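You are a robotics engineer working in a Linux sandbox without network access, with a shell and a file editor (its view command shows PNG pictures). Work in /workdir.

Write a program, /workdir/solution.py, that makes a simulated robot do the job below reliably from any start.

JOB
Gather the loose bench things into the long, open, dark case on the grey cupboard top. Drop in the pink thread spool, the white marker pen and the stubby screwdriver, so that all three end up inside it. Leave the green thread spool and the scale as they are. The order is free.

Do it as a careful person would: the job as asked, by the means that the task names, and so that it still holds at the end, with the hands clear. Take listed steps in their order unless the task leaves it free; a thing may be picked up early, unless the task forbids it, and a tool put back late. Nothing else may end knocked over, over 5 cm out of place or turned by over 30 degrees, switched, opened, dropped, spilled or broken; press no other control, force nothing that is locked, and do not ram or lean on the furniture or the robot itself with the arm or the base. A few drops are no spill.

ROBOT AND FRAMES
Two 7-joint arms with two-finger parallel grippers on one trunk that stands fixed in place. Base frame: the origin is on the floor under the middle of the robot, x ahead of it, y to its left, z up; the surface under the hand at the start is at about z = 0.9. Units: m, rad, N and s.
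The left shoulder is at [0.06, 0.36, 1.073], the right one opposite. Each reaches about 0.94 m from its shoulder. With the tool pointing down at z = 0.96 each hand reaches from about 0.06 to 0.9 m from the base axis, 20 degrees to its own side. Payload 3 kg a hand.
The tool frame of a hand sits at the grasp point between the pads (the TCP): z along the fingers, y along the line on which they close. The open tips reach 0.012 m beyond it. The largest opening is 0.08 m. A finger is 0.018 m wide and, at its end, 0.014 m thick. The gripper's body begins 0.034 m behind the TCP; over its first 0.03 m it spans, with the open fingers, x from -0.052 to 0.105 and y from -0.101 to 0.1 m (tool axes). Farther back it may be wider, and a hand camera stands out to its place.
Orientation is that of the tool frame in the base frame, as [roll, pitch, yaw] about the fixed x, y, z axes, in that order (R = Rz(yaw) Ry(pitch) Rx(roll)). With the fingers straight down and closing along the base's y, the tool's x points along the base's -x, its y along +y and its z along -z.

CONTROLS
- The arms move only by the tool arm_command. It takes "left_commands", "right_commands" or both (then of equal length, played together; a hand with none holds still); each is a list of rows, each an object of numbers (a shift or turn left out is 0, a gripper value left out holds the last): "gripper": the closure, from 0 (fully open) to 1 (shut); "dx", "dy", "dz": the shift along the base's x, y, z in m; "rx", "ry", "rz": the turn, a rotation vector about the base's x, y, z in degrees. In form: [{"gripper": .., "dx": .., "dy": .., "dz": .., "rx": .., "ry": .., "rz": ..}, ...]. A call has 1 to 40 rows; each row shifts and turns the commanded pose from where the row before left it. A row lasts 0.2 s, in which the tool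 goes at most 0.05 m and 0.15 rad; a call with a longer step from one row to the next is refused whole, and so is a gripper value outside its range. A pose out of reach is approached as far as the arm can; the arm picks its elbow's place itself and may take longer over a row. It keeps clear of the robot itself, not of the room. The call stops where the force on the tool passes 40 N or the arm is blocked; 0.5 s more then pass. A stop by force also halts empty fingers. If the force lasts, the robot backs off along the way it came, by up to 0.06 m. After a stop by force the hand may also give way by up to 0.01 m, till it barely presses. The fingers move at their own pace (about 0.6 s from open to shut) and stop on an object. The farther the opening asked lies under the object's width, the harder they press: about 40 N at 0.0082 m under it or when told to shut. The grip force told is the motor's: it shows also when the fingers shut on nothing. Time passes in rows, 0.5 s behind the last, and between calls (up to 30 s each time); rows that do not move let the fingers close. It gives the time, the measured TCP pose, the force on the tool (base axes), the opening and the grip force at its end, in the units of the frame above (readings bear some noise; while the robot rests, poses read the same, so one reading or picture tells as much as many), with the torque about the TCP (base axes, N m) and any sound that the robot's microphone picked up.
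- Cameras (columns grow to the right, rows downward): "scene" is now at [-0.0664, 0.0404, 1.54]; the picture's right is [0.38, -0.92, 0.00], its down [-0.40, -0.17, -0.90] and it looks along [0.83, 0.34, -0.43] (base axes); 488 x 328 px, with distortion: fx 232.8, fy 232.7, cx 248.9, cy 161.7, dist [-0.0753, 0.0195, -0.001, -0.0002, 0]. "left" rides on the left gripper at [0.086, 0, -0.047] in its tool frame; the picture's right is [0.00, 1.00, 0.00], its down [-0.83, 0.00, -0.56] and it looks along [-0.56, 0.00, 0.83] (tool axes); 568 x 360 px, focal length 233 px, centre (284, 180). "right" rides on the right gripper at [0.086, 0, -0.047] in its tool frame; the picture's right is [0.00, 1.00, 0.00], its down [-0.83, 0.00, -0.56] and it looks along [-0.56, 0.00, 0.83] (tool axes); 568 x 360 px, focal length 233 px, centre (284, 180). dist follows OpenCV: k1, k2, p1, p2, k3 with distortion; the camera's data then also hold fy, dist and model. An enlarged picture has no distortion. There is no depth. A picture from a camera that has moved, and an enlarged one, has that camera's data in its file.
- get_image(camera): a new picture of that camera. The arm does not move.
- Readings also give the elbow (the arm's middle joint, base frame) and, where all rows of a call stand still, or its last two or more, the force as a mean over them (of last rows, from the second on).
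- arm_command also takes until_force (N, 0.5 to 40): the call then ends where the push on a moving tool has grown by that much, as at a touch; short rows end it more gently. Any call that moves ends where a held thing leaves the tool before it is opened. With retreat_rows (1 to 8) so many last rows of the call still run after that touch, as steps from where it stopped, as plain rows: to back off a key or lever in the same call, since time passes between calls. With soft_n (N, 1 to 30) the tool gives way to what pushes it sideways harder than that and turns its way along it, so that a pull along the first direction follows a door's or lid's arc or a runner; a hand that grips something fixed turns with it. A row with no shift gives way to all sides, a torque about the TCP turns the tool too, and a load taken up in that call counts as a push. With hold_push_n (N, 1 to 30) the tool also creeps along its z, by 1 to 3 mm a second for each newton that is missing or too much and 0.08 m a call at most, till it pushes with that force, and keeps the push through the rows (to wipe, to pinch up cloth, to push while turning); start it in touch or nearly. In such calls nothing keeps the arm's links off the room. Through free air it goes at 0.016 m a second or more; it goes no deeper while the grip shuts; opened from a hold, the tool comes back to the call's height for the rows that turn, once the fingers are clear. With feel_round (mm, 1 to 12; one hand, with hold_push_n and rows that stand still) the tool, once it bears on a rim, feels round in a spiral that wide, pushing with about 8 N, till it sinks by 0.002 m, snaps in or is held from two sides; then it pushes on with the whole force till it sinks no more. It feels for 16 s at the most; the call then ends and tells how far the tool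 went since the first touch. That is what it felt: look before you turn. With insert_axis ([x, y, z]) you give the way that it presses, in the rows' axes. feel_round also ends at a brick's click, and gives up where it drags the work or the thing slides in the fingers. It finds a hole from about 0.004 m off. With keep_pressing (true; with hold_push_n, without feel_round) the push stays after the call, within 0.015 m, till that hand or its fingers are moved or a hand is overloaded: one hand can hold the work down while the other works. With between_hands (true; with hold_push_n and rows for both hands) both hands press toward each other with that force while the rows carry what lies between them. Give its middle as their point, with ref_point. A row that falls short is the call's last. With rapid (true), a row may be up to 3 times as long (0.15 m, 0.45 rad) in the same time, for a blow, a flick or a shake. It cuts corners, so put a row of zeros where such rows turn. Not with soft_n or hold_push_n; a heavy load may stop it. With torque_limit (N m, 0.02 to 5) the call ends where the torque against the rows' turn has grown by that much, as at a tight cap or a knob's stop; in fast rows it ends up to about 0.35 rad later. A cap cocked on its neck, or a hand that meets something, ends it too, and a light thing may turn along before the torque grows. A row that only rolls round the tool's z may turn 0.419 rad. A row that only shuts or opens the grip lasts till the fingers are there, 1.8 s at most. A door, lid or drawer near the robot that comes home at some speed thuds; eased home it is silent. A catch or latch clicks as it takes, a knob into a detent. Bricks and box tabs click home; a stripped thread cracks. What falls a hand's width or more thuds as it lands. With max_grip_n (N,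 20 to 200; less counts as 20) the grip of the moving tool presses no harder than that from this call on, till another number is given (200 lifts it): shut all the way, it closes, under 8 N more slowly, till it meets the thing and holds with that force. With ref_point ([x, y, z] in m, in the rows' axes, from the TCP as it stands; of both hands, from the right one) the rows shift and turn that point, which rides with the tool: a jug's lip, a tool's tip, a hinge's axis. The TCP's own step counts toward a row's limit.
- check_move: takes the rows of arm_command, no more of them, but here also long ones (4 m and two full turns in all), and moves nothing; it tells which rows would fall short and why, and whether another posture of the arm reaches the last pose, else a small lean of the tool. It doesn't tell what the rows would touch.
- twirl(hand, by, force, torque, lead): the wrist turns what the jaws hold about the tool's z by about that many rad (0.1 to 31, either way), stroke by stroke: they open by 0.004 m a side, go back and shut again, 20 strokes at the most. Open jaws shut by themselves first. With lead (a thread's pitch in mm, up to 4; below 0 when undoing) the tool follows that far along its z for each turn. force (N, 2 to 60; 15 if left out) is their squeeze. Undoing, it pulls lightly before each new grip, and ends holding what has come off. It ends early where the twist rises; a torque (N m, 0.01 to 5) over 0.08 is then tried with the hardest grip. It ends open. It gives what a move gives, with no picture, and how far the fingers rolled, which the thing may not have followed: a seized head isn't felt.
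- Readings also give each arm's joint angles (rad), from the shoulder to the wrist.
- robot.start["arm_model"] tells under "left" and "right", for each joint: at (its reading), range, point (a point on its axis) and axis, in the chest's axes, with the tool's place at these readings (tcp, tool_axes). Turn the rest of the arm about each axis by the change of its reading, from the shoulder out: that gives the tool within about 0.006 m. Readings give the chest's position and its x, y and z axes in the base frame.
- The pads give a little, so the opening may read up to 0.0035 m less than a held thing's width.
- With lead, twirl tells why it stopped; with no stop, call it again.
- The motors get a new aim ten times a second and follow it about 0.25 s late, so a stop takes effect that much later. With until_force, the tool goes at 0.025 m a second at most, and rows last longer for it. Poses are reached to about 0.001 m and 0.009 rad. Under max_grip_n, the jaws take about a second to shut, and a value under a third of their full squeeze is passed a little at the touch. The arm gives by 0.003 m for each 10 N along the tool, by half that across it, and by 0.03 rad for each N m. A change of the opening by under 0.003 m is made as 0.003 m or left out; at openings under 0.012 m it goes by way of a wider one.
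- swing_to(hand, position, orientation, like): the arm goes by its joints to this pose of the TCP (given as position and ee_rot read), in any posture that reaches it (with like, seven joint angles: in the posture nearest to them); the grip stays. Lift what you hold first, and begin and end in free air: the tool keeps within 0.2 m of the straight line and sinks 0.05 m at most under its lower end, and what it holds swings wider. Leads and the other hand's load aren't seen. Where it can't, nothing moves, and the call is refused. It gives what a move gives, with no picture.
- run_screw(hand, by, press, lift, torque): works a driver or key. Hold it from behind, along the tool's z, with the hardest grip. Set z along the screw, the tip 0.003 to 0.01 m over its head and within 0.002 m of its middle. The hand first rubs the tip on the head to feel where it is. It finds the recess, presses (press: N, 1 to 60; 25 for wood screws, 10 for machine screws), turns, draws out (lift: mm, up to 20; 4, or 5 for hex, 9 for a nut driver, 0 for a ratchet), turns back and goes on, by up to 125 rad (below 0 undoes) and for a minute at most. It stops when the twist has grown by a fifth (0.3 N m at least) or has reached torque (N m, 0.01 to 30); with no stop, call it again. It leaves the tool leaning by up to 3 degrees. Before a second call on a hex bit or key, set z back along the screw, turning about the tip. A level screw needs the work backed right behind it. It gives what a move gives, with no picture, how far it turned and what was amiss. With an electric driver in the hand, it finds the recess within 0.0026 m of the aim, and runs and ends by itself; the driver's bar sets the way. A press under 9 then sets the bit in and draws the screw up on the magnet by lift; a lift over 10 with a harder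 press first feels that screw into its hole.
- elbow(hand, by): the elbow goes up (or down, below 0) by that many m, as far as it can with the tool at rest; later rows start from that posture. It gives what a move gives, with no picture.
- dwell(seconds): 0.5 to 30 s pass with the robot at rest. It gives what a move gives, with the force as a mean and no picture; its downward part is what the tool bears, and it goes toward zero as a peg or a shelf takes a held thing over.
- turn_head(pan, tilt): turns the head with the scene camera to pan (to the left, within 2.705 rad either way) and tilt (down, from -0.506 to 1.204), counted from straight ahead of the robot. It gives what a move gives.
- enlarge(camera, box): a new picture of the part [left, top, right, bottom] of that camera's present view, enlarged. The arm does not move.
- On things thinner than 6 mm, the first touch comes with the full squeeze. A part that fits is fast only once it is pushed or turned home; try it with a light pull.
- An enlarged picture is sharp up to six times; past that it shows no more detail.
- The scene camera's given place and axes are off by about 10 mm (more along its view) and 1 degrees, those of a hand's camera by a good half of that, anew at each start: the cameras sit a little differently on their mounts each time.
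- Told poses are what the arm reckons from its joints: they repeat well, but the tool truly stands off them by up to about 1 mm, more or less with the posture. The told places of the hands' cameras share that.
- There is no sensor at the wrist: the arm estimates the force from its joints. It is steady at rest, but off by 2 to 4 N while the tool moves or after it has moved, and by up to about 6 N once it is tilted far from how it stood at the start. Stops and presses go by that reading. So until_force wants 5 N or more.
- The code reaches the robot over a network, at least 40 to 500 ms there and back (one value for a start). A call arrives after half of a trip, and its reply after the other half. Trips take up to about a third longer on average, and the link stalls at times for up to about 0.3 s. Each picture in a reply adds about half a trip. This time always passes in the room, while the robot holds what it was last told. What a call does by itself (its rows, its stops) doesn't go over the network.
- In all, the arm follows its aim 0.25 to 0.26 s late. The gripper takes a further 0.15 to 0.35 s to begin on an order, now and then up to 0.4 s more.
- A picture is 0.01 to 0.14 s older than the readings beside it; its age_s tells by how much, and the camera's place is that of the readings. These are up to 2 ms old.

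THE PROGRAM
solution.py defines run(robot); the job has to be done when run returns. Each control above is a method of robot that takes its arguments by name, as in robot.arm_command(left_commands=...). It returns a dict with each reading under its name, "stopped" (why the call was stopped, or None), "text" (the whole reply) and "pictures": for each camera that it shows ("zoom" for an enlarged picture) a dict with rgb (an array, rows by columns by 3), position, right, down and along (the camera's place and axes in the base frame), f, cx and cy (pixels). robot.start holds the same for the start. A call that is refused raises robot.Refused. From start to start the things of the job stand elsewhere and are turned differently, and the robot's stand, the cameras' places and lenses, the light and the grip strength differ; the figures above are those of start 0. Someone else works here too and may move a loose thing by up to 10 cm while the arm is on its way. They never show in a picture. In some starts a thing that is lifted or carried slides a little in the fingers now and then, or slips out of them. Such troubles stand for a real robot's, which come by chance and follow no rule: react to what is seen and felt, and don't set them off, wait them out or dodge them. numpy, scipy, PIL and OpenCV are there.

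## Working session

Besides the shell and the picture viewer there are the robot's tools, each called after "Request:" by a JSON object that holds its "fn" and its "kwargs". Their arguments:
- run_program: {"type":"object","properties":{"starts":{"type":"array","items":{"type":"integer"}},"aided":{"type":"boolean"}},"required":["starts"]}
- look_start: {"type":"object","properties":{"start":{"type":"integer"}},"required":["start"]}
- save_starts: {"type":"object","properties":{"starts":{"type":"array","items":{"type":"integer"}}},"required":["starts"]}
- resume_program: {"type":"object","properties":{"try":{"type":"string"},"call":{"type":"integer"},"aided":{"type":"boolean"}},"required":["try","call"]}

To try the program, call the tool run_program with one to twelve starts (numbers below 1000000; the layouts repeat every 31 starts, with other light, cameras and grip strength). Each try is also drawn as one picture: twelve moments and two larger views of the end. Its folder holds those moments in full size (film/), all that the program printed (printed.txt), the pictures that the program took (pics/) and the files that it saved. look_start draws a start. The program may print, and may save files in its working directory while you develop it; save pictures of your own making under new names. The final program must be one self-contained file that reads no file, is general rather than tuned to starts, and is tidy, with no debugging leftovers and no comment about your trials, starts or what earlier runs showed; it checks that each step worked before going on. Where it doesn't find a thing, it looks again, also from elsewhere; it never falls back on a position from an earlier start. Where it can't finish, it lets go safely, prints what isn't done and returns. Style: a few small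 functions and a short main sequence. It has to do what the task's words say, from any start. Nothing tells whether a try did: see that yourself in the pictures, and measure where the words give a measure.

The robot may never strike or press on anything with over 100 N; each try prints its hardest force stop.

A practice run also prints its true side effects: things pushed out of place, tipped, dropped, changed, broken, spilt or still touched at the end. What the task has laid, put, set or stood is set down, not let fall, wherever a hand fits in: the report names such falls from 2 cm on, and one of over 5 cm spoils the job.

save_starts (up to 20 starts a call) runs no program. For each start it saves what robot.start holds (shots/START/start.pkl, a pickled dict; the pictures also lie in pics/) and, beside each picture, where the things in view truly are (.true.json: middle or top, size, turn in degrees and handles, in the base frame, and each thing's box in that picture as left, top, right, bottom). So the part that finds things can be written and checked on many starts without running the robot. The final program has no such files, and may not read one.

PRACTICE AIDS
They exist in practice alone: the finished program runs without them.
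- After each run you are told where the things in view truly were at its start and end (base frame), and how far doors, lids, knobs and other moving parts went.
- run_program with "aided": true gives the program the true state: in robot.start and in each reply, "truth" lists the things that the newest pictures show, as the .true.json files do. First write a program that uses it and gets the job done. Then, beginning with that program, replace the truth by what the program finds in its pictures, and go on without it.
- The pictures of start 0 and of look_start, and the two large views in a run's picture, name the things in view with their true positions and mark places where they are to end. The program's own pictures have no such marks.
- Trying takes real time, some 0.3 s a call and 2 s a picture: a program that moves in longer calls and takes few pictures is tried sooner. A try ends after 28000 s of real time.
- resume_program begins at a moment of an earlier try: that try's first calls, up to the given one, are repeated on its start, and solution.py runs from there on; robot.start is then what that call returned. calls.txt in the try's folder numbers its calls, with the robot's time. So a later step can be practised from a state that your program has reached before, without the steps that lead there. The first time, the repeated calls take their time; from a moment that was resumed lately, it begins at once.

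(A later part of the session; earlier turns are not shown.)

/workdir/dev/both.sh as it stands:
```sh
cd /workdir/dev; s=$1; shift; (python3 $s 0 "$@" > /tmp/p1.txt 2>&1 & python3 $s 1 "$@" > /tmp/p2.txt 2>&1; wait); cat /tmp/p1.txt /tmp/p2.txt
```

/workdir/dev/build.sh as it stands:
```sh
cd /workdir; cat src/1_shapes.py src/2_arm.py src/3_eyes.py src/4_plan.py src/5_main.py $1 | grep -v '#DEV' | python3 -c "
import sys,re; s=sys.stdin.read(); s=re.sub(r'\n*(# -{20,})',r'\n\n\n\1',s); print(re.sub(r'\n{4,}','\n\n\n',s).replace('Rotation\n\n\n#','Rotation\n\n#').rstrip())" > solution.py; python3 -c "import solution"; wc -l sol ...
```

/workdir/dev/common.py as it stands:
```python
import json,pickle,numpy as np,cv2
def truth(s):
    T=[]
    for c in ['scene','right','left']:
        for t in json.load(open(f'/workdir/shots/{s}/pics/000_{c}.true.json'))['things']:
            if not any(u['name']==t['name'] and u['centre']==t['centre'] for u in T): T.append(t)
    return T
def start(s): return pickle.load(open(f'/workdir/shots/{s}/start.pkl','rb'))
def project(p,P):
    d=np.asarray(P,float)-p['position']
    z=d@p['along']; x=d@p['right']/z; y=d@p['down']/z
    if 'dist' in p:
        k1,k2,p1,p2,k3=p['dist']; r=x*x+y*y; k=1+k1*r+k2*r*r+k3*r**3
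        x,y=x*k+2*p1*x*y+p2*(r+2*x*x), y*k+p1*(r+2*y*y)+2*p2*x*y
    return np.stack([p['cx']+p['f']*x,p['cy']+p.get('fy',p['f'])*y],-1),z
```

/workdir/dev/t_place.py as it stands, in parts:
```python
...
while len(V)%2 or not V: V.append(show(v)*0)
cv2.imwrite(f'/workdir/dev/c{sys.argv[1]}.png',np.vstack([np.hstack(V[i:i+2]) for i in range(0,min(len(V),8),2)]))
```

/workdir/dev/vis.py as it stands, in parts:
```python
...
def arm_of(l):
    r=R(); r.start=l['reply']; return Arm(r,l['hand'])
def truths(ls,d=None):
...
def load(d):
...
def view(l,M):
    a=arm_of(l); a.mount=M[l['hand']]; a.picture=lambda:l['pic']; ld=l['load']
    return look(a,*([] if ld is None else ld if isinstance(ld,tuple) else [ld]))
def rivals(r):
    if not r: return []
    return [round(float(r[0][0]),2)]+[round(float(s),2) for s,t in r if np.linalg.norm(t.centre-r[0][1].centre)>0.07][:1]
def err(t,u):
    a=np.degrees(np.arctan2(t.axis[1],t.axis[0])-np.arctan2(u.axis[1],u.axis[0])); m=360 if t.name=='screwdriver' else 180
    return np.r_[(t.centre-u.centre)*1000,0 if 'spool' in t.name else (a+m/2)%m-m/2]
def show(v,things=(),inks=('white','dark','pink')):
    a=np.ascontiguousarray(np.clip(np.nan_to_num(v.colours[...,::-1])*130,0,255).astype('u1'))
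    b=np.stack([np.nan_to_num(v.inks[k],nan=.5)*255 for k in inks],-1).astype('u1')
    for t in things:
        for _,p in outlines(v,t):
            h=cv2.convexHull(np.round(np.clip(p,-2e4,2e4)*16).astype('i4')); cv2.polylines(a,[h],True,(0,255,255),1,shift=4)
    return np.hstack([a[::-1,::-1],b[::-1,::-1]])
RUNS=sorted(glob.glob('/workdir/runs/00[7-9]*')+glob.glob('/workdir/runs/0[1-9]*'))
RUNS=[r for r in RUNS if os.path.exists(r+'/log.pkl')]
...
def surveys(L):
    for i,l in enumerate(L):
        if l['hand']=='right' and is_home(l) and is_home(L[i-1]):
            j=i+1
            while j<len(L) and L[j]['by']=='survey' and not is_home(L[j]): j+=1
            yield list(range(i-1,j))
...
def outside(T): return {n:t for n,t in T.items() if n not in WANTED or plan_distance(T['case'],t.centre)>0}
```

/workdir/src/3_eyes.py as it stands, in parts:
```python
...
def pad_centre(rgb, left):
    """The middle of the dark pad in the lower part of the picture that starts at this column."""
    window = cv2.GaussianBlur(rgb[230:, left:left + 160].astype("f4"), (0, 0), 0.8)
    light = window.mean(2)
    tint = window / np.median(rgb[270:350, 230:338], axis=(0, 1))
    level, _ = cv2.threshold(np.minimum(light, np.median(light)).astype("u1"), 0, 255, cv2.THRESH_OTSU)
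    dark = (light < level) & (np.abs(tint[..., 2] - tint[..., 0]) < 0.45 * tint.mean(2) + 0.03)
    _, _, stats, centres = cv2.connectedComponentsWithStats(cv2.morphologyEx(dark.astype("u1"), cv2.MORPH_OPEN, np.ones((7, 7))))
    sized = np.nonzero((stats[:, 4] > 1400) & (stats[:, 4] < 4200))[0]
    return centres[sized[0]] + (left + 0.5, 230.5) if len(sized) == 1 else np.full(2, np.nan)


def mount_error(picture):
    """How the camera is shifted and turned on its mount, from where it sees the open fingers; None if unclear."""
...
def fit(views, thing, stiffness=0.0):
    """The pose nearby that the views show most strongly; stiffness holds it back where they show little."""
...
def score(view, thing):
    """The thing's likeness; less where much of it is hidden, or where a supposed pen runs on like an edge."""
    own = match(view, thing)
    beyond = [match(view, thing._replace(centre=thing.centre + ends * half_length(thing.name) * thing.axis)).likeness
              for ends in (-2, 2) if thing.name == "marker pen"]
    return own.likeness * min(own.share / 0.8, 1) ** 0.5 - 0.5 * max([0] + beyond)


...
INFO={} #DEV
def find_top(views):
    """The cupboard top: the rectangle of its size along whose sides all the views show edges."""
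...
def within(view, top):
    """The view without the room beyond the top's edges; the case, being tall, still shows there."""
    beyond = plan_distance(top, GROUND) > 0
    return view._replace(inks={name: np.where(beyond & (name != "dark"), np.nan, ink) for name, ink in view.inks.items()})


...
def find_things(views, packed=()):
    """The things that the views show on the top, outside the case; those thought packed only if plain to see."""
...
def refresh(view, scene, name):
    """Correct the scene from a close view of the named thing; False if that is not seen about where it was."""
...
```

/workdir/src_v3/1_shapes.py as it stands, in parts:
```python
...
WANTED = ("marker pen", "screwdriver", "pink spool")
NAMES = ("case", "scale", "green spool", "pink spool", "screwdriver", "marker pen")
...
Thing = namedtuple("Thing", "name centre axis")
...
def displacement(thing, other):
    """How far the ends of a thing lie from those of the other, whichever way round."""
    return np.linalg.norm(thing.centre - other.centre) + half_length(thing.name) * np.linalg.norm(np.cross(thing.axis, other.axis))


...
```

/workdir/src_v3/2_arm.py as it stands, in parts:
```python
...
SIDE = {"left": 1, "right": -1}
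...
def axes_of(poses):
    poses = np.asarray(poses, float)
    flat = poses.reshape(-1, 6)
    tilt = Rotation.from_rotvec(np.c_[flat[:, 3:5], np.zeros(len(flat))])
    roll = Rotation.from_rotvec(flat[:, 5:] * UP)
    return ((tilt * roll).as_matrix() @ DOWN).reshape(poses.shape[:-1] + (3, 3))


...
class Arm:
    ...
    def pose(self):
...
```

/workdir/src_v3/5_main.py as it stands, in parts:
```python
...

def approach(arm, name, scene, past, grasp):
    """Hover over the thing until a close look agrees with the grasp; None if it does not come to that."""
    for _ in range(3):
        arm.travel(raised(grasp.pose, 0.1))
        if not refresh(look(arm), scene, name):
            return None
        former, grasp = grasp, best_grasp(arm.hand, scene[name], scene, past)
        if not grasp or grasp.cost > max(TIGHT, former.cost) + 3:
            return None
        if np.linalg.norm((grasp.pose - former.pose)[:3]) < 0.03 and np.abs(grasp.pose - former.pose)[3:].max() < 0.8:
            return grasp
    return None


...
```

```bash
cd /workdir/dev && cat > t_survey.py <<'E'
from vis import *
V=[];SC={n:[] for n in NAMES};ER={n:[] for n in NAMES};FP={n:[0] for n in NAMES}
runs=[r for r in RUNS if len(sys.argv)<3 or any(a in r for a in sys.argv[2:])]
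for d in runs[int(sys.argv[1])::2]:
  L,M=load(d)
  for g in surveys(L):
    i=g[1]; g=g[:3]
    t0=time.time(); vs=[view(L[k],M) for k in g]; T=outside(truths([L[k] for k in g],d)); bad=0; S=find_things(vs)
    for n in NAMES:
        e=err(S[n],T[n]) if n in S and n in T else None; r=rivals(INFO[n])
        if n in WANTED and n not in T:
            FP[n].append((r+[0])[0])
            if r and r[0]>0.55: print(d[-11:],i,len(g),'FALSE',n,r,(INFO[n][0][1].centre*100)); bad=1
            continue
        SC[n].append((r+[0,0])[:2])
        if e is not None: ER[n].append(e)
        if n not in S or r[0]<0.65 or e is not None and (np.abs(e[:2]).max()>15 or abs(e[2])>6 or abs(e[3])>15): print(d[-11:],i,len(g),n,e if n in S else 'MISSING',r); bad=1
    if bad: V.append(np.hstack([show(v,S.values(),('white','dark spot','pink')) for v in vs[:2]]))
print('%.1fs'%(time.time()-t0))
for n in NAMES: print(n,'best min %.2f med %.2f rival max %.2f false max %.2f'%(np.min(SC[n],0)[0],np.median(SC[n],0)[0],np.max(SC[n],0)[1],max(FP[n])),np.median(ER[n],0),np.abs(ER[n]).max(0))
E
sed -i 's/^def show(v,things=(),inks/def show(v,things=(),inks/; s/    for t in things:$/    for t in [t for t in things if t.name!="top"]:/' vis.py
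time sh both.sh t_survey.py
```

```text
5.4s
case best min 0.78 med 0.89 rival max 0.39 false max 0.00 [0.4 0.7 0.  0. ] [4.9 6.6 0.  1.3]
scale best min 0.71 med 0.75 rival max 0.58 false max 0.00 [ 4.3  2.7  0.  -2.1] [ 9.6 10.   0.   5.1]
green spool best min 0.88 med 0.91 rival max 0.00 false max 0.00 [-1.5  1.1  0.5  0. ] [11.6  9.5  0.5  0. ]
pink spool best min 0.84 med 0.87 rival max 0.28 false max 0.43 [-0.5 -1.2  0.5  0. ] [ 8.3 11.4  0.5  0. ]
screwdriver best min 0.79 med 0.83 rival max 0.00 false max 0.46 [ 0.   0.3  1.5 -2.7] [4.6 8.7 4.1 6.7]
marker pen best min 0.81 med 0.86 rival max 0.48 false max 0.50 [-2.6 -3.   0.   0.6] [ 7.2 10.1  1.   3.8]
010_start57 15 3 screwdriver [  5.   10.9   1.5 -23.2] [0.85]
3.7s
case best min 0.80 med 0.89 rival max 0.37 false max 0.00 [ 0.5  0.9  0.  -0.3] [4.8 3.2 0.  1.4]
scale best min 0.72 med 0.76 rival max 0.56 false max 0.00 [ 2.1  4.2  0.  -1.3] [9.2 9.4 0.  5.1]
green spool best min 0.84 med 0.90 rival max 0.00 false max 0.00 [-1.7  0.9  0.5  0. ] [9.  7.  0.5 0. ]
pink spool best min 0.81 med 0.87 rival max 0.43 false max 0.43 [-1.5  0.5  0.5  0. ] [ 6.1 10.3  0.5  0. ]
screwdriver best min 0.80 med 0.83 rival max 0.00 false max 0.50 [0.3 0.3 1.5 0.9] [12.7 10.9  4.1 23.2]
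marker pen best min 0.76 med 0.89 rival max 0.48 false max 0.52 [-1.3 -0.4  0.  -0.2] [10.2  7.9  1.   3.1]
real	8m3.822s
user	15m32.757s
sys	0m1.375s
```

```bash
cd /workdir/dev && cat > t_close.py <<'E'
from vis import *
V=[];E=[]
runs=[r for r in RUNS if len(sys.argv)<3 or any(a in r for a in sys.argv[2:])]
for d in runs[int(sys.argv[1])::2]:
    L,M=load(d); top=find_top([view(l,M) for l in L[:2]])
    for i,l in enumerate(L):
        if l['by'] in('approach',):
            T=truths([l],d); a=arm_of(l); S={n:Thing(*t) for n,t in l.get('scene',{}).items()}
            if d<'/workdir/runs/009': S=outside(truths(L[:i+1],d)); S={n:t._replace(centre=t.centre+(0.005,-0.005,0)) for n,t in S.items() if 1}
            S['top']=top
            n=min([n for n in WANTED if n in S],key=lambda n:np.linalg.norm((S[n].centre-a.pose[:3])[:2]))
            if n not in T: print(d[-11:],i,n,'not in view'); continue
            S0=dict(S); v=view(l,M); ok=refresh(v,S,n); e=err(S[n],T[n]); et=(e[:3])@axes_of(np.r_[0,0,0,0,0,a.pose[5]]); r=rivals(INFO[n]) or [0]
            if displacement(S0[n],T[n])>0.035: print(d[-11:],i,n,'was off',err(S0[n],T[n]),ok,e,r); continue
            E.append((WANTED.index(n),*et,e[3],r[0]))
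            if not ok or np.abs(e[:2]).max()>4.5 or abs(e[3])>5 or r[0]<0.7: print(d[-11:],i,n,ok,et,e[3].round(1),r,M[l['hand']] is None); V.append(show(v,S.values(),('white','dark spot','pink')))
E=np.array(E); np.set_printoptions(precision=2)
for k in range(3): print(WANTED[k],np.median(E[E[:,0]==k,1:],0),E[E[:,0]==k,1:].std(0),E[E[:,0]==k,-1].min())
while len(V)%2 or not V: V.append(show(v)*0)
cv2.imwrite(f'/workdir/dev/c{sys.argv[1]}.png',np.vstack([np.hstack(V[i:i+2]) for i in range(0,min(len(V),8),2)]))
E
time sh both.sh t_close.py
```

```text
/007_start4 23 screwdriver True [ 5.7 -2.2  0. ] -1.8 [0.79] False
/007_start4 33 pink spool True [ 0.2 -6.3  0. ] 0.0 [0.74] True
marker pen [-0.08 -1.55  0.   -0.56  0.83] [1.46 2.46 0.2  0.74 0.04] 0.72
screwdriver [ 1.04  0.64  4.09 -1.43  0.8 ] [1.53 1.48 2.51 1.4  0.02] 0.77
pink spool [ 0.35 -0.31 -0.5   0.    0.83] [1.18 1.61 0.25 0.   0.05] 0.73
008_start44 15 marker pen True [-2.8 -4.3  0. ] -0.3 [0.77] False
010_start51 3 marker pen True [-0.2  4.5  0. ] -1.6 [0.85] False
010_start51 8 marker pen True [0.  4.5 0. ] -0.5 [0.87] False
010_start51 55 screwdriver True [-1.1  4.6 -1.5] -0.2 [0.8] False
010_start51 68 marker pen True [1.6 5.5 0. ] -1.6 [0.86] False
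010_start57 3 marker pen True [ 8.3 -9.9  0. ] -0.2 [0.81] True
010_start57 10 pink spool True [ 7.9 -9.2 -0.5] 0.0 [0.81] True
010_start57 17 screwdriver True [ 9.8 -9.7 -1.5] -0.2 [0.8] True
010_start60 3 screwdriver True [46.9 -2.5  4.1] -162.4 [0.72] False
010_start60 4 screwdriver was off [ 43.   20.6   1.5 177.5] True [-1.9  1.2 -4.1 -1.1] [0.8]
010_start60 5 screwdriver True [45.9 -1.  -1.5] 177.4 [0.74] False
010_start60 28 pink spool True [-1.  -1.2 -0.5] 0.0 [0.62] False
010_start60 32 pink spool True [-0.3  0.  -0.5] 0.0 [0.57] False
010_start60 52 pink spool True [-1.7 -0.2 -0.5] 0.0 [0.58] False
010_start60 60 pink spool True [-1.4 -1.  -0.5] 0.0 [0.68] False
010_start60 68 pink spool True [-1.2 -0.1 -0.5] 0.0 [0.64] False
marker pen [ 0.82 -0.59  0.   -0.69  0.85] [1.95 3.36 0.2  0.42 0.04] 0.71
screwdriver [ 1.41  0.81  4.09 -0.86  0.8 ] [14.25  2.9   2.55 56.71  0.03] 0.72
pink spool [-0.3  -0.08 -0.5   0.    0.82] [1.96 2.22 0.22 0.   0.09] 0.57
real	0m42.905s
user	1m21.974s
sys	0m1.326s
```

```bash
cd /workdir/dev && cat > /tmp/a.py <<'E'
import sys; sys.path.insert(0,'/workdir/dev')
from vis import *
d='/workdir/runs/010_start57'; L=pickle.load(open(d+'/log.pkl','rb'))
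C=[l for l in L if l['by']=='calibrate']
print([(l['hand'],mount_error(l['pic']),[pad_centre(l['pic']['rgb'],x) for x in (70,338)]) for l in C[:6]])
im=[l['pic']['rgb'][...,::-1] for l in C[:4]]
cv2.imwrite('a.png',np.vstack([np.hstack(im[:2]),np.hstack(im[2:4])]))
d='/workdir/runs/010_start60'; L,M=load(d)
cv2.imwrite('b.png',np.vstack([np.hstack([L[i]['pic']['rgb'][...,::-1] for i in (3,5)]),np.hstack([L[i]['pic']['rgb'][...,::-1] for i in (4,28)])]))
E
python3 /tmp/a.py
```

```text
[('left', None, [array([nan, nan]), array([380. , 281.7])]), ('left', None, [array([nan, nan]), array([380.2, 281.6])]), ('left', None, [array([nan, nan]), array([379.8, 281.6])]), ('right', (array([0., 0., 0.]), np.float64(0.005920159833388064)), [array([127. , 303.8]), array([406.3, 302.1])]), ('left', None, [array([nan, nan]), array([379.5, 281.6])]), ('left', None, [array([nan, nan]), array([379.8, 281.7])])]
```

View /workdir/dev/a.png

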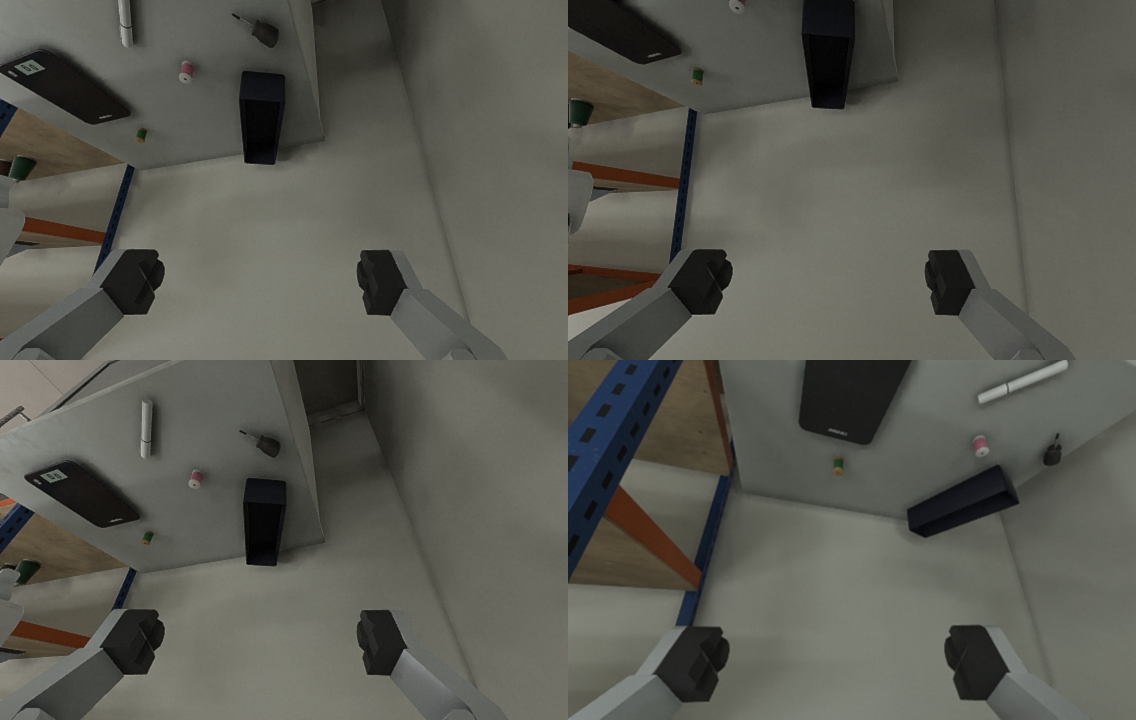

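View /workdir/dev/b.png

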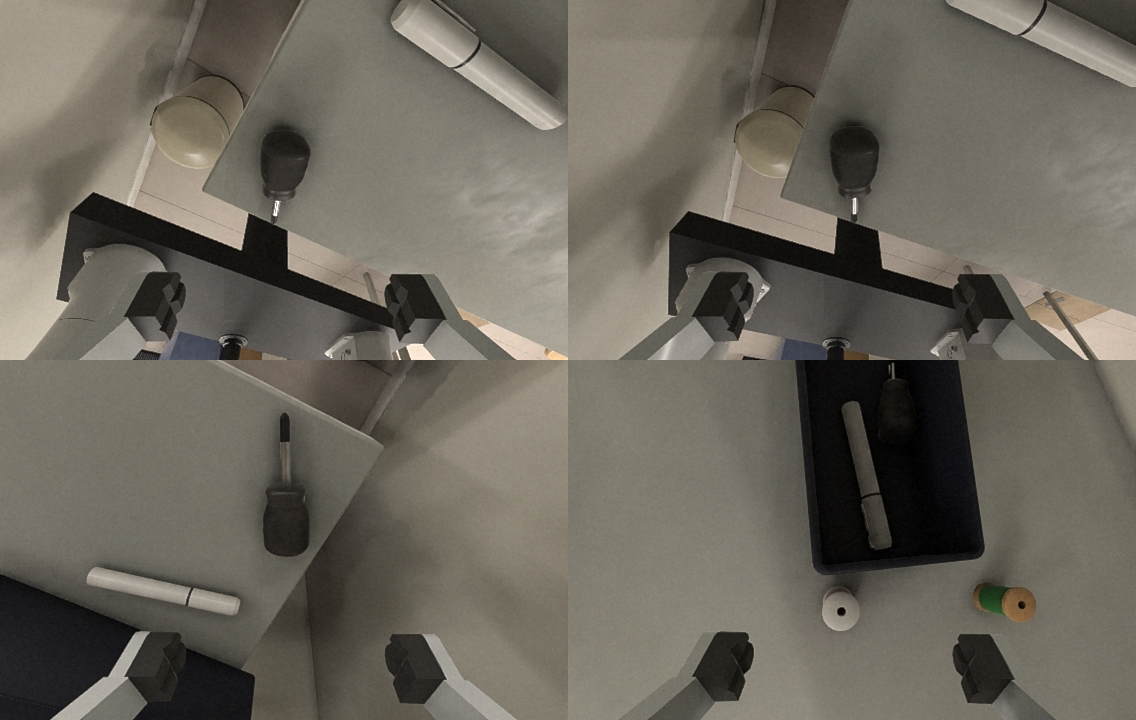

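```bash
cd /workdir/dev && cat > /tmp/a.py <<'E'
import sys; sys.path.insert(0,'/workdir/dev')
from vis import *
def dbg(rgb,left):
    window = cv2.GaussianBlur(rgb[230:, left:left + 160].astype("f4"), (0, 0), 0.8)
    light = window.mean(2)
    tint = window / np.median(rgb[270:350, 230:338], axis=(0, 1))
    level, _ = cv2.threshold(np.minimum(light, np.median(light)).astype("u1"), 0, 255, cv2.THRESH_OTSU)
    dark = (light < level) & (np.abs(tint[..., 2] - tint[..., 0]) < 0.45 * tint.mean(2) + 0.03)
    o=cv2.morphologyEx(dark.astype("u1"), cv2.MORPH_OPEN, np.ones((7, 7)))
    _, _, stats, centres = cv2.connectedComponentsWithStats(o)
    return np.hstack([np.clip(window[...,::-1]*2,0,255).astype('u1'),np.dstack([o*255,dark*255,dark*255]).astype('u1')]),stats[1:,4],level
V=[]
for d in RUNS:
    L=pickle.load(open(d+'/log.pkl','rb'))
    C=[l for l in L if l['by']=='calibrate']
    if C: print(d[-11:],[(l['hand'][0],None if (m:=mount_error(l['pic'])) is None else tuple(np.r_[m[0]*1000,np.degrees(m[1])].round(1).tolist())) for l in C[:5]])
    for l in C[:4]:
        if mount_error(l['pic']) is None:
            r=[dbg(l['pic']['rgb'],x) for x in (70,338)]; V.append(np.hstack([a[0] for a in r])); print('    ',[a[1:] for a in r])
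cv2.imwrite('a.png',np.vstack(V[:8]))
d='/workdir/runs/010_start60'; L,M=load(d);top=find_top([view(l,M) for l in L[:2]])
for i in (3,4,5):
    l=L[i]; T=truths([l],d); v=within(view(l,M),top); S={n:Thing(*t) for n,t in l['scene'].items()}; S['top']=top; n='screwdriver'
    print(i,err(S[n],T[n])); refresh(v,S,n); print([(round(float(s),2),err(t,T[n])) for s,t in INFO[n]], score(v,fit([v],T[n])),err(fit([v],T[n]),T[n]))
E
python3 /tmp/a.py
```

```text
009_start45 [('l', (1.3, -6.0, 7.9, 0.9)), ('r', (1.5, 2.4, 14.7, -0.3))]
009_start46 [('l', None), ('l', (-0.4, 0.8, -5.2, 0.3)), ('r', (-1.5, -1.4, 2.9, 0.2))]
     [(array([  68, 4100], dtype=int32), 81.0), (array([2071], dtype=int32), 70.0)]
009_start47 [('l', (-4.0, -1.5, -4.7, -0.1)), ('r', (-3.4, -1.0, 14.4, -0.4))]
009_start49 [('l', None), ('l', (9.4, -3.0, -8.3, -0.0)), ('r', (-1.4, 3.3, 4.2, -0.7))]
     [(array([  39,   99, 4167], dtype=int32), 82.0), (array([1745], dtype=int32), 66.0)]
010_start50 [('l', None), ('l', (-0.4, -3.8, -2.7, 0.5)), ('r', (-1.5, 1.4, -11.1, 0.3))]
     [(array([  49, 3923], dtype=int32), 91.0), (array([2258], dtype=int32), 84.0)]
010_start51 [('l', (0.1, -3.1, -3.8, 1.5)), ('r', (-3.3, 1.7, -0.6, 0.3))]
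010_start52 [('l', None), ('l', (-4.6, 1.1, 12.5, -0.2)), ('r', (5.1, -2.4, -3.1, -0.1))]
     [(array([4726], dtype=int32), 69.0), (array([3697], dtype=int32), 64.0)]
010_start53 [('l', None), ('l', (-3.5, -4.1, -1.8, 0.5)), ('r', (-1.3, 1.1, 8.1, -0.3))]
     [(array([3734], dtype=int32), 78.0), (array([2393], dtype=int32), 69.0)]
010_start54 [('l', (-5.1, -2.8, -6.1, 0.0)), ('r', (-2.0, -1.4, 2.1, 0.3))]
010_start55 [('l', None), ('l', (-0.4, 2.6, -9.4, -0.1)), ('r', (-6.7, 2.4, -3.2, -0.6))]
     [(array([3646,   49], dtype=int32), 79.0), (array([1898], dtype=int32), 71.0)]
010_start56 [('l', None), ('l', (-1.1, 5.7, -0.3, -0.6)), ('r', (-1.2, 1.7, 7.8, -0.2))]
     [(array([  98, 4917], dtype=int32), 72.0), (array([2426], dtype=int32), 62.0)]
010_start57 [('l', None), ('l', None), ('l', None), ('r', (6.0, 3.3, 14.0, 0.3)), ('l', None)]
     [(array([  46, 5153], dtype=int32), 78.0), (array([2395], dtype=int32), 62.0)]
     [(array([5146], dtype=int32), 72.0), (array([2421], dtype=int32), 58.0)]
     [(array([5183], dtype=int32), 76.0), (array([2383], dtype=int32), 64.0)]
010_start59 [('l', None), ('l', (4.2, 0.7, -6.1, -0.6)), ('r', (8.0, -3.4, 1.4, -1.4))]
     [(array([  36,   39,  196, 4321], dtype=int32), 104.0), (array([1983], dtype=int32), 84.0)]
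010_start60 [('l', None), ('l', (-0.4, -2.0, 7.4, -0.2)), ('r', (1.6, 1.4, -14.7, 0.1))]
     [(array([  75, 4339], dtype=int32), 101.0), (array([3008], dtype=int32), 89.0)]
010_start61 [('l', (-2.2, -0.5, -7.9, 0.6)), ('r', (-3.7, 7.1, -4.0, 0.0))]
3 [ 2.6 -1.8  1.5  6.5]
[(0.72, array([  41.3,   29.8,   -4.1, -161.1])), (0.72, array([ 6.9,  2.1, -4.1,  4.6])), (0.71, array([  39.9,   28.9,    1.5, -162.1])), (0.67, array([ 4. ,  3.4,  1.5, -1.6])), (0.67, array([ 4.2,  3.4,  1.5, -2.2]))] 0.69909185 [ 2.3  2.5  0.  -1.6]
4 [ 43.   20.6   1.5 177.5]
[(0.8, array([-2.3,  0.9, -4.1, -1.3])), (0.8, array([-1.9,  1.2,  1.5, -0.3])), (0.74, array([ 36.2,  17.5,  -4.1, 173.9])), (0.73, array([ 33.1,  16. ,   1.5, 174.7])), (0.73, array([ 33.8,  16.2,   1.5, 174.6]))] 0.8460273 [-1.8  1.4  0.  -1.1]
5 [-3.4  0.4  1.5 -1.7]
[(0.74, array([ 41.4,  19.7,   1.5, 177.4])), (0.74, array([ 40.1,  19.4,  -4.1, 177.2])), (0.73, array([ 6.4,  2. , -4.1,  5.2])), (0.71, array([ 2. ,  2.1,  1.5, -2.7])), (0.7, array([ 3.3,  3.1,  1.5, -2.3]))] 0.7378295 [ 2.5  2.5  0.  -2.3]
```

View /workdir/dev/a.png

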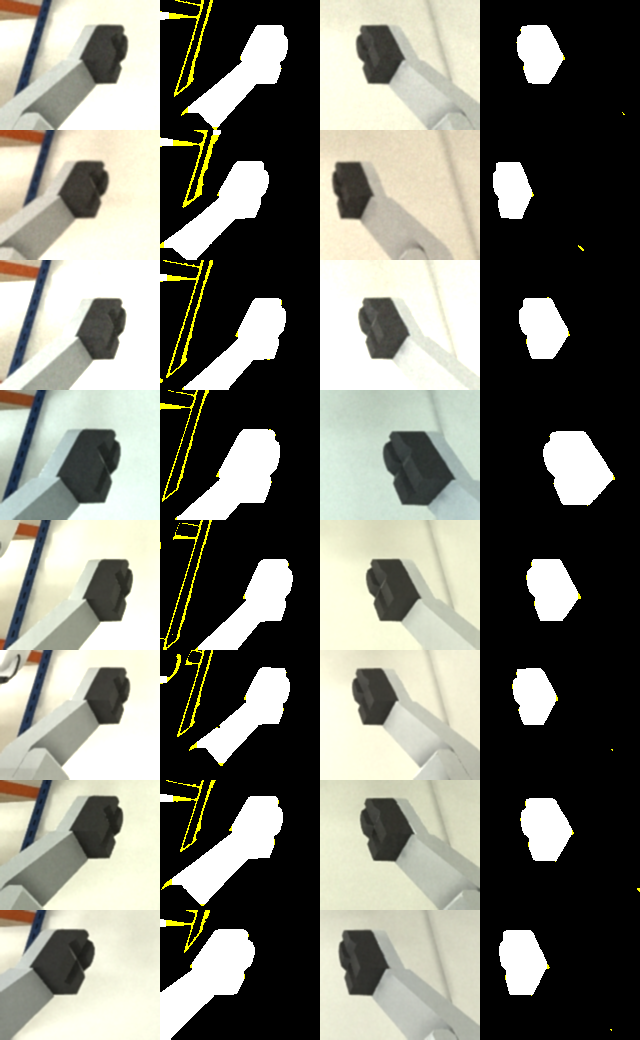

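```bash
cd /workdir/dev && cat > /tmp/a.py <<'E'
import sys; sys.path.insert(0,'/workdir/dev')
from vis import *
import vis
def make(k,pc):
  def pad_centre(rgb, left):
    window = cv2.GaussianBlur(rgb[230:, left:left + 160].astype("f4"), (0, 0), 0.8)
    light = window.mean(2)
    tint = window / np.median(rgb[270:350, 230:338], axis=(0, 1))
    level, _ = cv2.threshold(np.minimum(light, np.median(light)).astype("u1"), 0, 255, cv2.THRESH_OTSU)
    grey=(np.abs(tint[..., 2] - tint[..., 0]) < 0.45 * tint.mean(2) + 0.03)
    level=min(level,k*cv2.blur(np.where(grey,light,255),(25,25))[12:-12,12:-12].min())
    dark = (light < level) & grey
    _, _, stats, centres = cv2.connectedComponentsWithStats(cv2.morphologyEx(dark.astype("u1"), cv2.MORPH_OPEN, np.ones((7, 7))))
    sized = np.nonzero((stats[:, 4] > 1300) & (stats[:, 4] < 4200))[0]
    return centres[sized[0]] + (left + 0.5, 230.5) if len(sized) == 1 else np.full(2, np.nan)
  return pad_centre
G=[]
for d in RUNS:
    L=pickle.load(open(d+'/log.pkl','rb'))
    for h in SIDE:
        C=[l['pic'] for l in L if l['by']=='calibrate' and l['hand']==h][:3]
        if C: G.append((d[-11:],h,C))
for d,h,C in G:
    out=[]
    for k in (9,1.45,1.6,1.75,1.9):
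        vis.pad_centre=make(k,0)
        out.append([None if (m:=mount_error(p)) is None else np.r_[m[0]*1000,np.degrees(m[1])] for p in C])
    ref=[m for m in out[0] if m is not None]; ref=ref[-1] if ref else out[2][0]
    print(d,h[0],' | '.join(' '.join('None' if m is None else str(m-ref) for m in o[:1]) for o in out))
E
python3 /tmp/a.py
```

```text
009_start45 l [0. 0. 0. 0.] | [-2.4 -0.  -1.9 -1.5] | [-2.4 -0.  -2.  -1.5] | [-2.4 -0.  -2.  -1.5] | [-2.3 -0.  -2.  -1.5]
009_start45 r [0. 0. 0. 0.] | [-1.1 -0.6 -1.5 -0.3] | [ 0.  -0.1 -0.1  0.1] | [ 0.  -0.1 -0.1  0.1] | [ 0.  -0.  -0.   0.1]
009_start46 l None | [-0.6 -0.1 -0.6 -0.3] | [-0.5 -0.1 -0.7 -0.3] | [-0.5 -0.1 -0.7 -0.3] | [-0.5 -0.1 -0.7 -0.3]
009_start46 r [0. 0. 0. 0.] | [ 0. -0.  0. -0.] | [-0. -0.  0. -0.] | [-0.  0. -0. -0.] | [ 0.  0. -0.  0.]
009_start47 l [0. 0. 0. 0.] | [-0.5  0.1 -0.3 -0.3] | [-0.4  0.1 -0.4 -0.2] | [-0.4  0.  -0.3 -0.3] | [-0.3 -0.  -0.4 -0.2]
009_start47 r [0. 0. 0. 0.] | [ 0.  -0.1 -0.   0.1] | [ 0. -0. -0.  0.] | [ 0. -0.  0.  0.] | [ 0.  -0.1  0.   0. ]
009_start49 l None | [-0.3 -0.1 -0.5 -0.2] | [-0.3 -0.1 -0.6 -0.2] | [-0.3 -0.1 -0.6 -0.2] | [-0.2 -0.1 -0.7 -0.2]
009_start49 r [0. 0. 0. 0.] | [-0.  -0.1 -0.1  0. ] | [ 0. -0. -0.  0.] | [0.  0.  0.  0.1] | [0.1 0.  0.  0.1]
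010_start50 l None | [-0.6 -0.  -0.6 -0.4] | [-0.5 -0.  -0.6 -0.3] | [-0.5 -0.  -0.7 -0.3] | [-0.5 -0.  -0.6 -0.3]
010_start50 r [0. 0. 0. 0.] | [-0.  -0.1  0.   0. ] | [-0.1 -0.1 -0.1 -0. ] | [-0.1 -0.1 -0.1 -0.1] | [-0.  -0.1 -0.1 -0. ]
010_start51 l [0. 0. 0. 0.] | [-2.3  0.2 -2.2 -1.5] | [-2.3  0.2 -2.2 -1.5] | [-2.3  0.2 -2.2 -1.5] | [-2.3  0.2 -2.2 -1.5]
010_start51 r [0. 0. 0. 0.] | [0. 0. 0. 0.] | [-0. -0. -0. -0.] | [-0. -0. -0. -0.] | [ 0. -0. -0.  0.]
010_start52 l None | [-0.3  0.1 -0.2 -0.2] | [-0.3  0.  -0.3 -0.2] | [-0.3  0.  -0.2 -0.2] | [-0.3  0.  -0.3 -0.2]
010_start52 r [0. 0. 0. 0.] | [-0.1  0.  -0.  -0.1] | [-0.   0.  -0.  -0.1] | [-0.  0. -0.  0.] | [ 0.  0. -0.  0.]
010_start53 l None | [-0.7  0.1 -0.6 -0.4] | [-0.7 -0.  -0.7 -0.4] | [-0.7 -0.  -0.7 -0.4] | [-0.7 -0.  -0.7 -0.4]
010_start53 r [0. 0. 0. 0.] | [-0.1  0.  -0.1 -0. ] | [-0. -0. -0. -0.] | [-0.   0.1  0.  -0. ] | [ 0.  0. -0. -0.]
010_start54 l [0. 0. 0. 0.] | [-0.9  0.1 -0.7 -0.6] | [-0.9  0.1 -0.7 -0.5] | [-0.8  0.1 -0.7 -0.5] | [-0.8  0.1 -0.7 -0.5]
010_start54 r [0. 0. 0. 0.] | [-0.1 -0.   0.1 -0. ] | [-0.1 -0.1  0.1 -0. ] | [-0.1  0.   0.  -0.1] | [-0.1 -0.  -0.  -0.1]
010_start55 l None | [-0.2  0.  -0.3 -0.1] | [-0.2  0.1 -0.3 -0.2] | [-0.2  0.1 -0.3 -0.1] | [-0.2  0.  -0.3 -0.1]
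010_start55 r [0. 0. 0. 0.] | [ 0.  0.  0. -0.] | [-0. -0.  0. -0.] | [-0.  -0.  -0.1 -0. ] | [-0.1  0.   0.  -0.1]
010_start56 l None | [-0.1 -0.  -0.   0. ] | [-0. -0. -0.  0.] | [ 0.  -0.1 -0.1  0.1] | [ 0.  -0.1 -0.1  0. ]
010_start56 r [0. 0. 0. 0.] | [-0.3 -0.2 -0.5 -0.1] | [-0.   0.1  0.1 -0. ] | [-0.   0.   0.1 -0. ] | [-0.  0.  0. -0.]
010_start57 l None | [-0.2  0.1  0.3 -0. ] | [0. 0. 0. 0.] | [ 0.   0.  -0.1 -0. ] | [ 0.   0.  -0.1 -0. ]
010_start57 r [0. 0. 0. 0.] | [-1.4 -1.8 -3.1  0.3] | [-0.4 -0.1 -0.5 -0.2] | [ 0. -0. -0.  0.] | [-0. -0. -0. -0.]
010_start59 l None | [-0.  -0.2 -0.1  0. ] | [-0.  -0.2 -0.1 -0. ] | [-0.1 -0.2 -0.2 -0.1] | [-0.1 -0.2 -0.2 -0.1]
010_start59 r [0. 0. 0. 0.] | [ 0.8 -1.1 -0.5  1.2] | [ 1.5 -0.5  0.7  1.4] | [ 1.5 -0.6  0.8  1.4] | [ 1.5 -0.5  0.8  1.4]
010_start60 l None | [-0.5  0.  -0.5 -0.3] | [-0.5  0.  -0.5 -0.3] | [-0.5 -0.  -0.5 -0.3] | [-0.5 -0.  -0.4 -0.3]
010_start60 r [0. 0. 0. 0.] | [-0.1  0.   0.1 -0. ] | [-0.   0.1  0.1  0. ] | [-0.1  0.1  0.  -0. ] | [-0.  -0.  -0.1 -0. ]
010_start61 l [0. 0. 0. 0.] | [-0.6  0.  -0.6 -0.4] | [-0.6  0.1 -0.6 -0.4] | [-0.5  0.1 -0.6 -0.3] | [-0.5  0.1 -0.6 -0.3]
010_start61 r [0. 0. 0. 0.] | [-0.  0.  0. -0.] | [ 0.  -0.   0.   0.1] | [ 0.  -0.   0.   0.1] | [0.  0.  0.1 0.1]
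```

```bash
cd /workdir && python3 - <<'E'
p='src/3_eyes.py'; s=open(p).read()
old=s[s.index('    level, _ = cv2.threshold'):s.index('    sized = np')]
new='''    light[np.abs(tint[..., 2] - tint[..., 0]) > 0.45 * tint.mean(2) + 0.03] = 255      # the pad has no colour
    dark = light < 1.7 * cv2.blur(light, (25, 25))[12:-12, 12:-12].min()
    _, _, stats, centres = cv2.connectedComponentsWithStats(cv2.morphologyEx(dark.astype("u1"), cv2.MORPH_OPEN, np.ones((7, 7))))
'''
s=s.replace(old,new).replace("(stats[:, 4] > 1400)","(stats[:, 4] > 1200)")
open(p,'w').write(s)
E
cd dev; cat > /tmp/a.py <<'E'
import sys; sys.path.insert(0,'/workdir/dev')
from vis import *
for d in RUNS:
    L=pickle.load(open(d+'/log.pkl','rb'))
    for h in SIDE:
        C=[l['pic'] for l in L if l['by']=='calibrate' and l['hand']==h][:3]; n=len(C)
        C+=[l['pic'] for l in L if l['hand']==h and arm_of(l).width>0.078 and l['by']!='calibrate'][:8]
        ms=[None if (m:=mount_error(p)) is None else np.r_[m[0]*1000,np.degrees(m[1])] for p in C]
        ref=np.median([m for m in ms if m is not None] or [np.zeros(4)],0)
        print(d[-11:],h[0],ref,n,' '.join('--' if m is None else '%.1f'%np.abs((m-ref)*(1,1,1,2)).max() for m in ms))
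E
python3 /tmp/a.py
```

```text
007_start17 l [ 5.2 -2.1  3.8 -0. ] 0 0.0 -- -- -- 0.0 -- -- --
007_start17 r [0. 0. 0. 0.] 0 -- -- -- -- -- -- -- --
007_start27 l [ 8.9 -4.2 -9.1 -0.3] 0 0.0 -- -- -- 0.0 -- -- --
007_start27 r [ 0.6 -2.6 -3.7  0.7] 0 0.0 -- 0.0 -- 0.0 -- 0.0 --
/007_start4 l [ 5.1 -2.7 -0.5 -0.3] 0 0.0 -- -- -- 0.0 -- -- --
/007_start4 r [0. 0. 0. 0.] 0 -- -- -- -- -- -- -- --
/007_start7 l [-3.1  0.9 11.8  0.9] 0 0.0 0.0 1.6 0.0 0.0
/007_start7 r [-1.2 -0.6 -0.2  0.3] 0 0.3 -- -- 0.1 -- 0.1 -- 0.1
008_start31 l [-3.   5.  -1.9 -0.4] 0 0.0 20.7 -- -- 0.0 -- -- --
008_start31 r [0. 0. 0. 0.] 0 -- -- -- -- -- -- -- --
008_start32 l [-0.7 -3.6 -8.4 -0.3] 0 0.1 0.1 -- -- 0.0 0.1 -- --
008_start32 r [0. 0. 0. 0.] 0 -- -- -- -- -- -- -- --
008_start33 l [-1.8  3.3  5.3  0.1] 0 0.0 -- -- -- 0.0 -- -- 2.3
008_start33 r [ 1.   3.8 -4.5 -0.7] 0 0.0 -- 0.0 -- 0.0 -- 0.0 --
008_start34 l [ 2.  -0.9  2.7  0.4] 0 0.0 -- -- -- 0.0 -- -- --
008_start34 r [ 6.4 -4.2 -2.   0.1] 0 0.0 -- 0.0 -- 0.0 -- 0.0 --
008_start36 l [-2.9 -7.  -0.7 -0.6] 0 0.0 -- -- -- 0.0 -- -- --
008_start36 r [-4.2 -3.7 -0.2  0.8] 0 0.0 -- 0.0 -- 0.0 -- 0.0 --
008_start37 l [ 0.3 -1.1  2.3  0.1] 0 0.0 -- -- 0.0 -- -- 0.2 --
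008_start37 r [5.  5.6 1.9 0.2] 0 0.3 0.1 0.4 0.1 0.0
008_start39 l [-0.7  0.7  3.8  0.2] 0 0.0 0.0 -- 0.2 15.8 0.0
008_start39 r [-2.2 -1.9  9.7 -0.1] 0 0.0 -- -- 0.0 -- 0.0 -- 0.0
008_start40 l [ 3.8 -2.5  5.6 -0.3] 0 0.0 -- -- -- 0.0 -- -- --
008_start40 r [0.4 0.6 5.3 0.5] 0 0.0 -- 0.0 -- 0.0 -- 0.0 --
008_start41 l [ 6.8 -4.9  5.8 -0.3] 0 0.0 -- -- -- 0.0 -- -- --
008_start41 r [3.1 6.6 4.7 0.5] 0 0.0 -- 0.0 -- 0.0 -- 0.0 --
008_start42 l [ 4.6 -3.2 -0.6 -0.2] 0 0.0 -- -- -- 0.0 -- -- 0.0
008_start42 r [-5.7 -2.4 -9.6 -0.2] 0 0.0 -- 0.0 -- -- 0.0 -- --
008_start43 l [-3.2 -0.9 -1.2 -0.4] 0 0.0 -- -- -- 0.0 -- -- --
008_start43 r [-5.5  4.8  0.6 -0. ] 0 0.0 -- 0.0 -- 0.0 -- 0.0 --
008_start44 l [-1.8 -2.4  1.  -0.3] 0 0.0 -- -- 1.3 0.0 -- -- --
008_start44 r [5.6 5.  2.3 0.6] 0 0.1 -- 0.0 -- 0.0 -- 0.0 --
009_start45 l [-1.  -6.   5.6 -0.5] 1 0.3 0.1 1.5 -- 0.1 1.7 -- 0.1 1.5
009_start45 r [ 1.   1.8 13.6 -0.2] 1 1.1 0.5 0.1 0.1 0.3 -- 0.8
009_start46 l [-0.9  0.6 -6.2 -0. ] 2 0.2 0.3 0.1 -- -- 0.0 -- -- 0.2 --
009_start46 r [-1.5 -1.4  2.9  0.2] 1 0.0 -- -- -- -- --
009_start47 l [-4.3 -1.6 -5.2 -0.4] 1 0.2 0.0 -- 22.8 0.2 -- -- 0.0 --
009_start47 r [-3.4 -1.  14.4 -0.3] 1 0.0 -- -- -- -- --
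009_start49 l [ 9.2 -3.1 -9.1 -0.2] 2 0.1 0.2 0.2 -- -- 0.1 -- 22.5 0.2 --
009_start49 r [-1.7  4.   4.  -0.9] 1 0.7 -- -- -- -- 0.7 -- -- --
010_start50 l [-0.9 -3.9 -3.4  0.2] 2 0.1 0.2 0.1 0.2 -- 0.1 0.1 -- 0.4 0.3
010_start50 r [ -1.6   1.3 -11.3   0.2] 1 0.2 0.1 0.0 0.0 0.0 0.0 0.0
010_start51 l [-2.2 -2.9 -5.9 -0. ] 1 0.1 0.2 0.7 -- 0.2 0.3 -- 0.3 0.2
010_start51 r [-3.4  1.7 -0.6  0.3] 1 0.0 -- -- -- -- -- -- -- --
010_start52 l [-4.9  1.1 12.1 -0.4] 2 0.2 0.2 0.0 -- -- 0.0 -- -- 0.3 --
010_start52 r [ 5.1 -2.4 -3.2 -0.1] 1 0.1 0.0 0.0 0.0 -- 0.0 -- --
010_start53 l [-4.1 -4.1 -2.6  0.1] 2 0.1 0.2 0.1 1.2 3.7 0.1 1.4 -- 0.1 1.3
010_start53 r [-1.2  1.   8.  -0.3] 1 0.1 0.0 0.0 0.0 0.0
010_start54 l [-5.9 -2.7 -7.  -0.5] 1 0.1 0.1 0.1 2.3 0.1 0.1 -- 0.4 0.3
010_start54 r [-2.  -1.4  2.1  0.2] 1 0.2 0.0 0.0 0.0 0.0 2.6 0.1
010_start55 l [-0.6  2.7 -9.8 -0.2] 2 0.1 0.2 0.1 0.0 26.8 0.1 0.0 -- 0.1 0.0
010_start55 r [-6.6  2.3 -3.4 -0.6] 1 0.1 0.0 0.0 0.0 0.0 0.0
010_start56 l [-1.1  5.5 -0.5 -0.6] 2 0.2 0.2 0.0 -- 0.0 -- 0.0 -- 0.0 --
010_start56 r [-1.1  1.7  7.7 -0.2] 1 0.1 0.0 -- 0.0 -- 0.0 -- 0.2 0.2
010_start57 l [ 9.9  5.6  3.3 -0.1] 3 0.1 0.2 0.1 0.1 -- -- 0.3 -- -- 0.1 --
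010_start57 r [ 6.2  1.4 12.3  1.7] 1 2.8 0.0 0.1 0.0 0.0
010_start59 l [ 4.2  0.5 -6.4 -0.7] 2 0.1 0.2 0.1 0.6 -- 0.1 1.0 -- 0.1 0.8
010_start59 r [ 9.3 -4.4  1.3  0. ] 1 0.9 0.1 0.4 0.1 -- 1.9 -- 0.1 0.7
010_start60 l [-0.8 -1.9  6.8 -0.4] 2 0.1 0.2 0.1 0.9 -- -- -- 0.1 1.2 --
010_start60 r [  1.6   1.4 -14.9   0.1] 1 0.1 0.0 0.0 0.0 -- 0.0 0.0 0.0 0.0
010_start61 l [-2.7 -0.6 -8.7  0.2] 1 0.3 0.0 -- -- 0.0 0.7 -- 0.1 --
010_start61 r [-2.6  8.2 -4.3  1.6] 1 3.0 0.0 0.0 0.0 0.1
```

```bash
cd /workdir/dev && cat > /tmp/a.py <<'E'
import sys; sys.path.insert(0,'/workdir/dev')
from vis import *
def dbg(rgb,left):
    window = cv2.GaussianBlur(rgb[230:, left:left + 160].astype("f4"), (0, 0), 0.8)
    light = window.mean(2)
    tint = window / np.median(rgb[270:350, 230:338], axis=(0, 1))
    light[np.abs(tint[..., 2] - tint[..., 0]) > 0.45 * tint.mean(2) + 0.03] = 255      # the pad has no colour
    dark = light < 1.7 * cv2.blur(light, (25, 25))[12:-12, 12:-12].min()
    o=cv2.morphologyEx(dark.astype("u1"), cv2.MORPH_OPEN, np.ones((7, 7)))
    a=np.clip(window[...,::-1]*1.6,0,255).astype('u1'); a[cv2.morphologyEx(o,cv2.MORPH_GRADIENT,np.ones((2,2)))>0]=(0,0,255)
    return a
V=[]
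for d in RUNS:
    L=pickle.load(open(d+'/log.pkl','rb'))
    C=[[l for l in L if l['by']=='calibrate' and l['hand']==h][:1] for h in SIDE]
    if C[0]: V.append(np.hstack([dbg(c[0]['pic']['rgb'],x) for c in C for x in (70,338)]))
V.append(V[0]*0)
cv2.imwrite('a.png',np.hstack([np.vstack(V[:8]),np.vstack(V[8:16])]))
E
python3 /tmp/a.py
```

```text
(no output)
```

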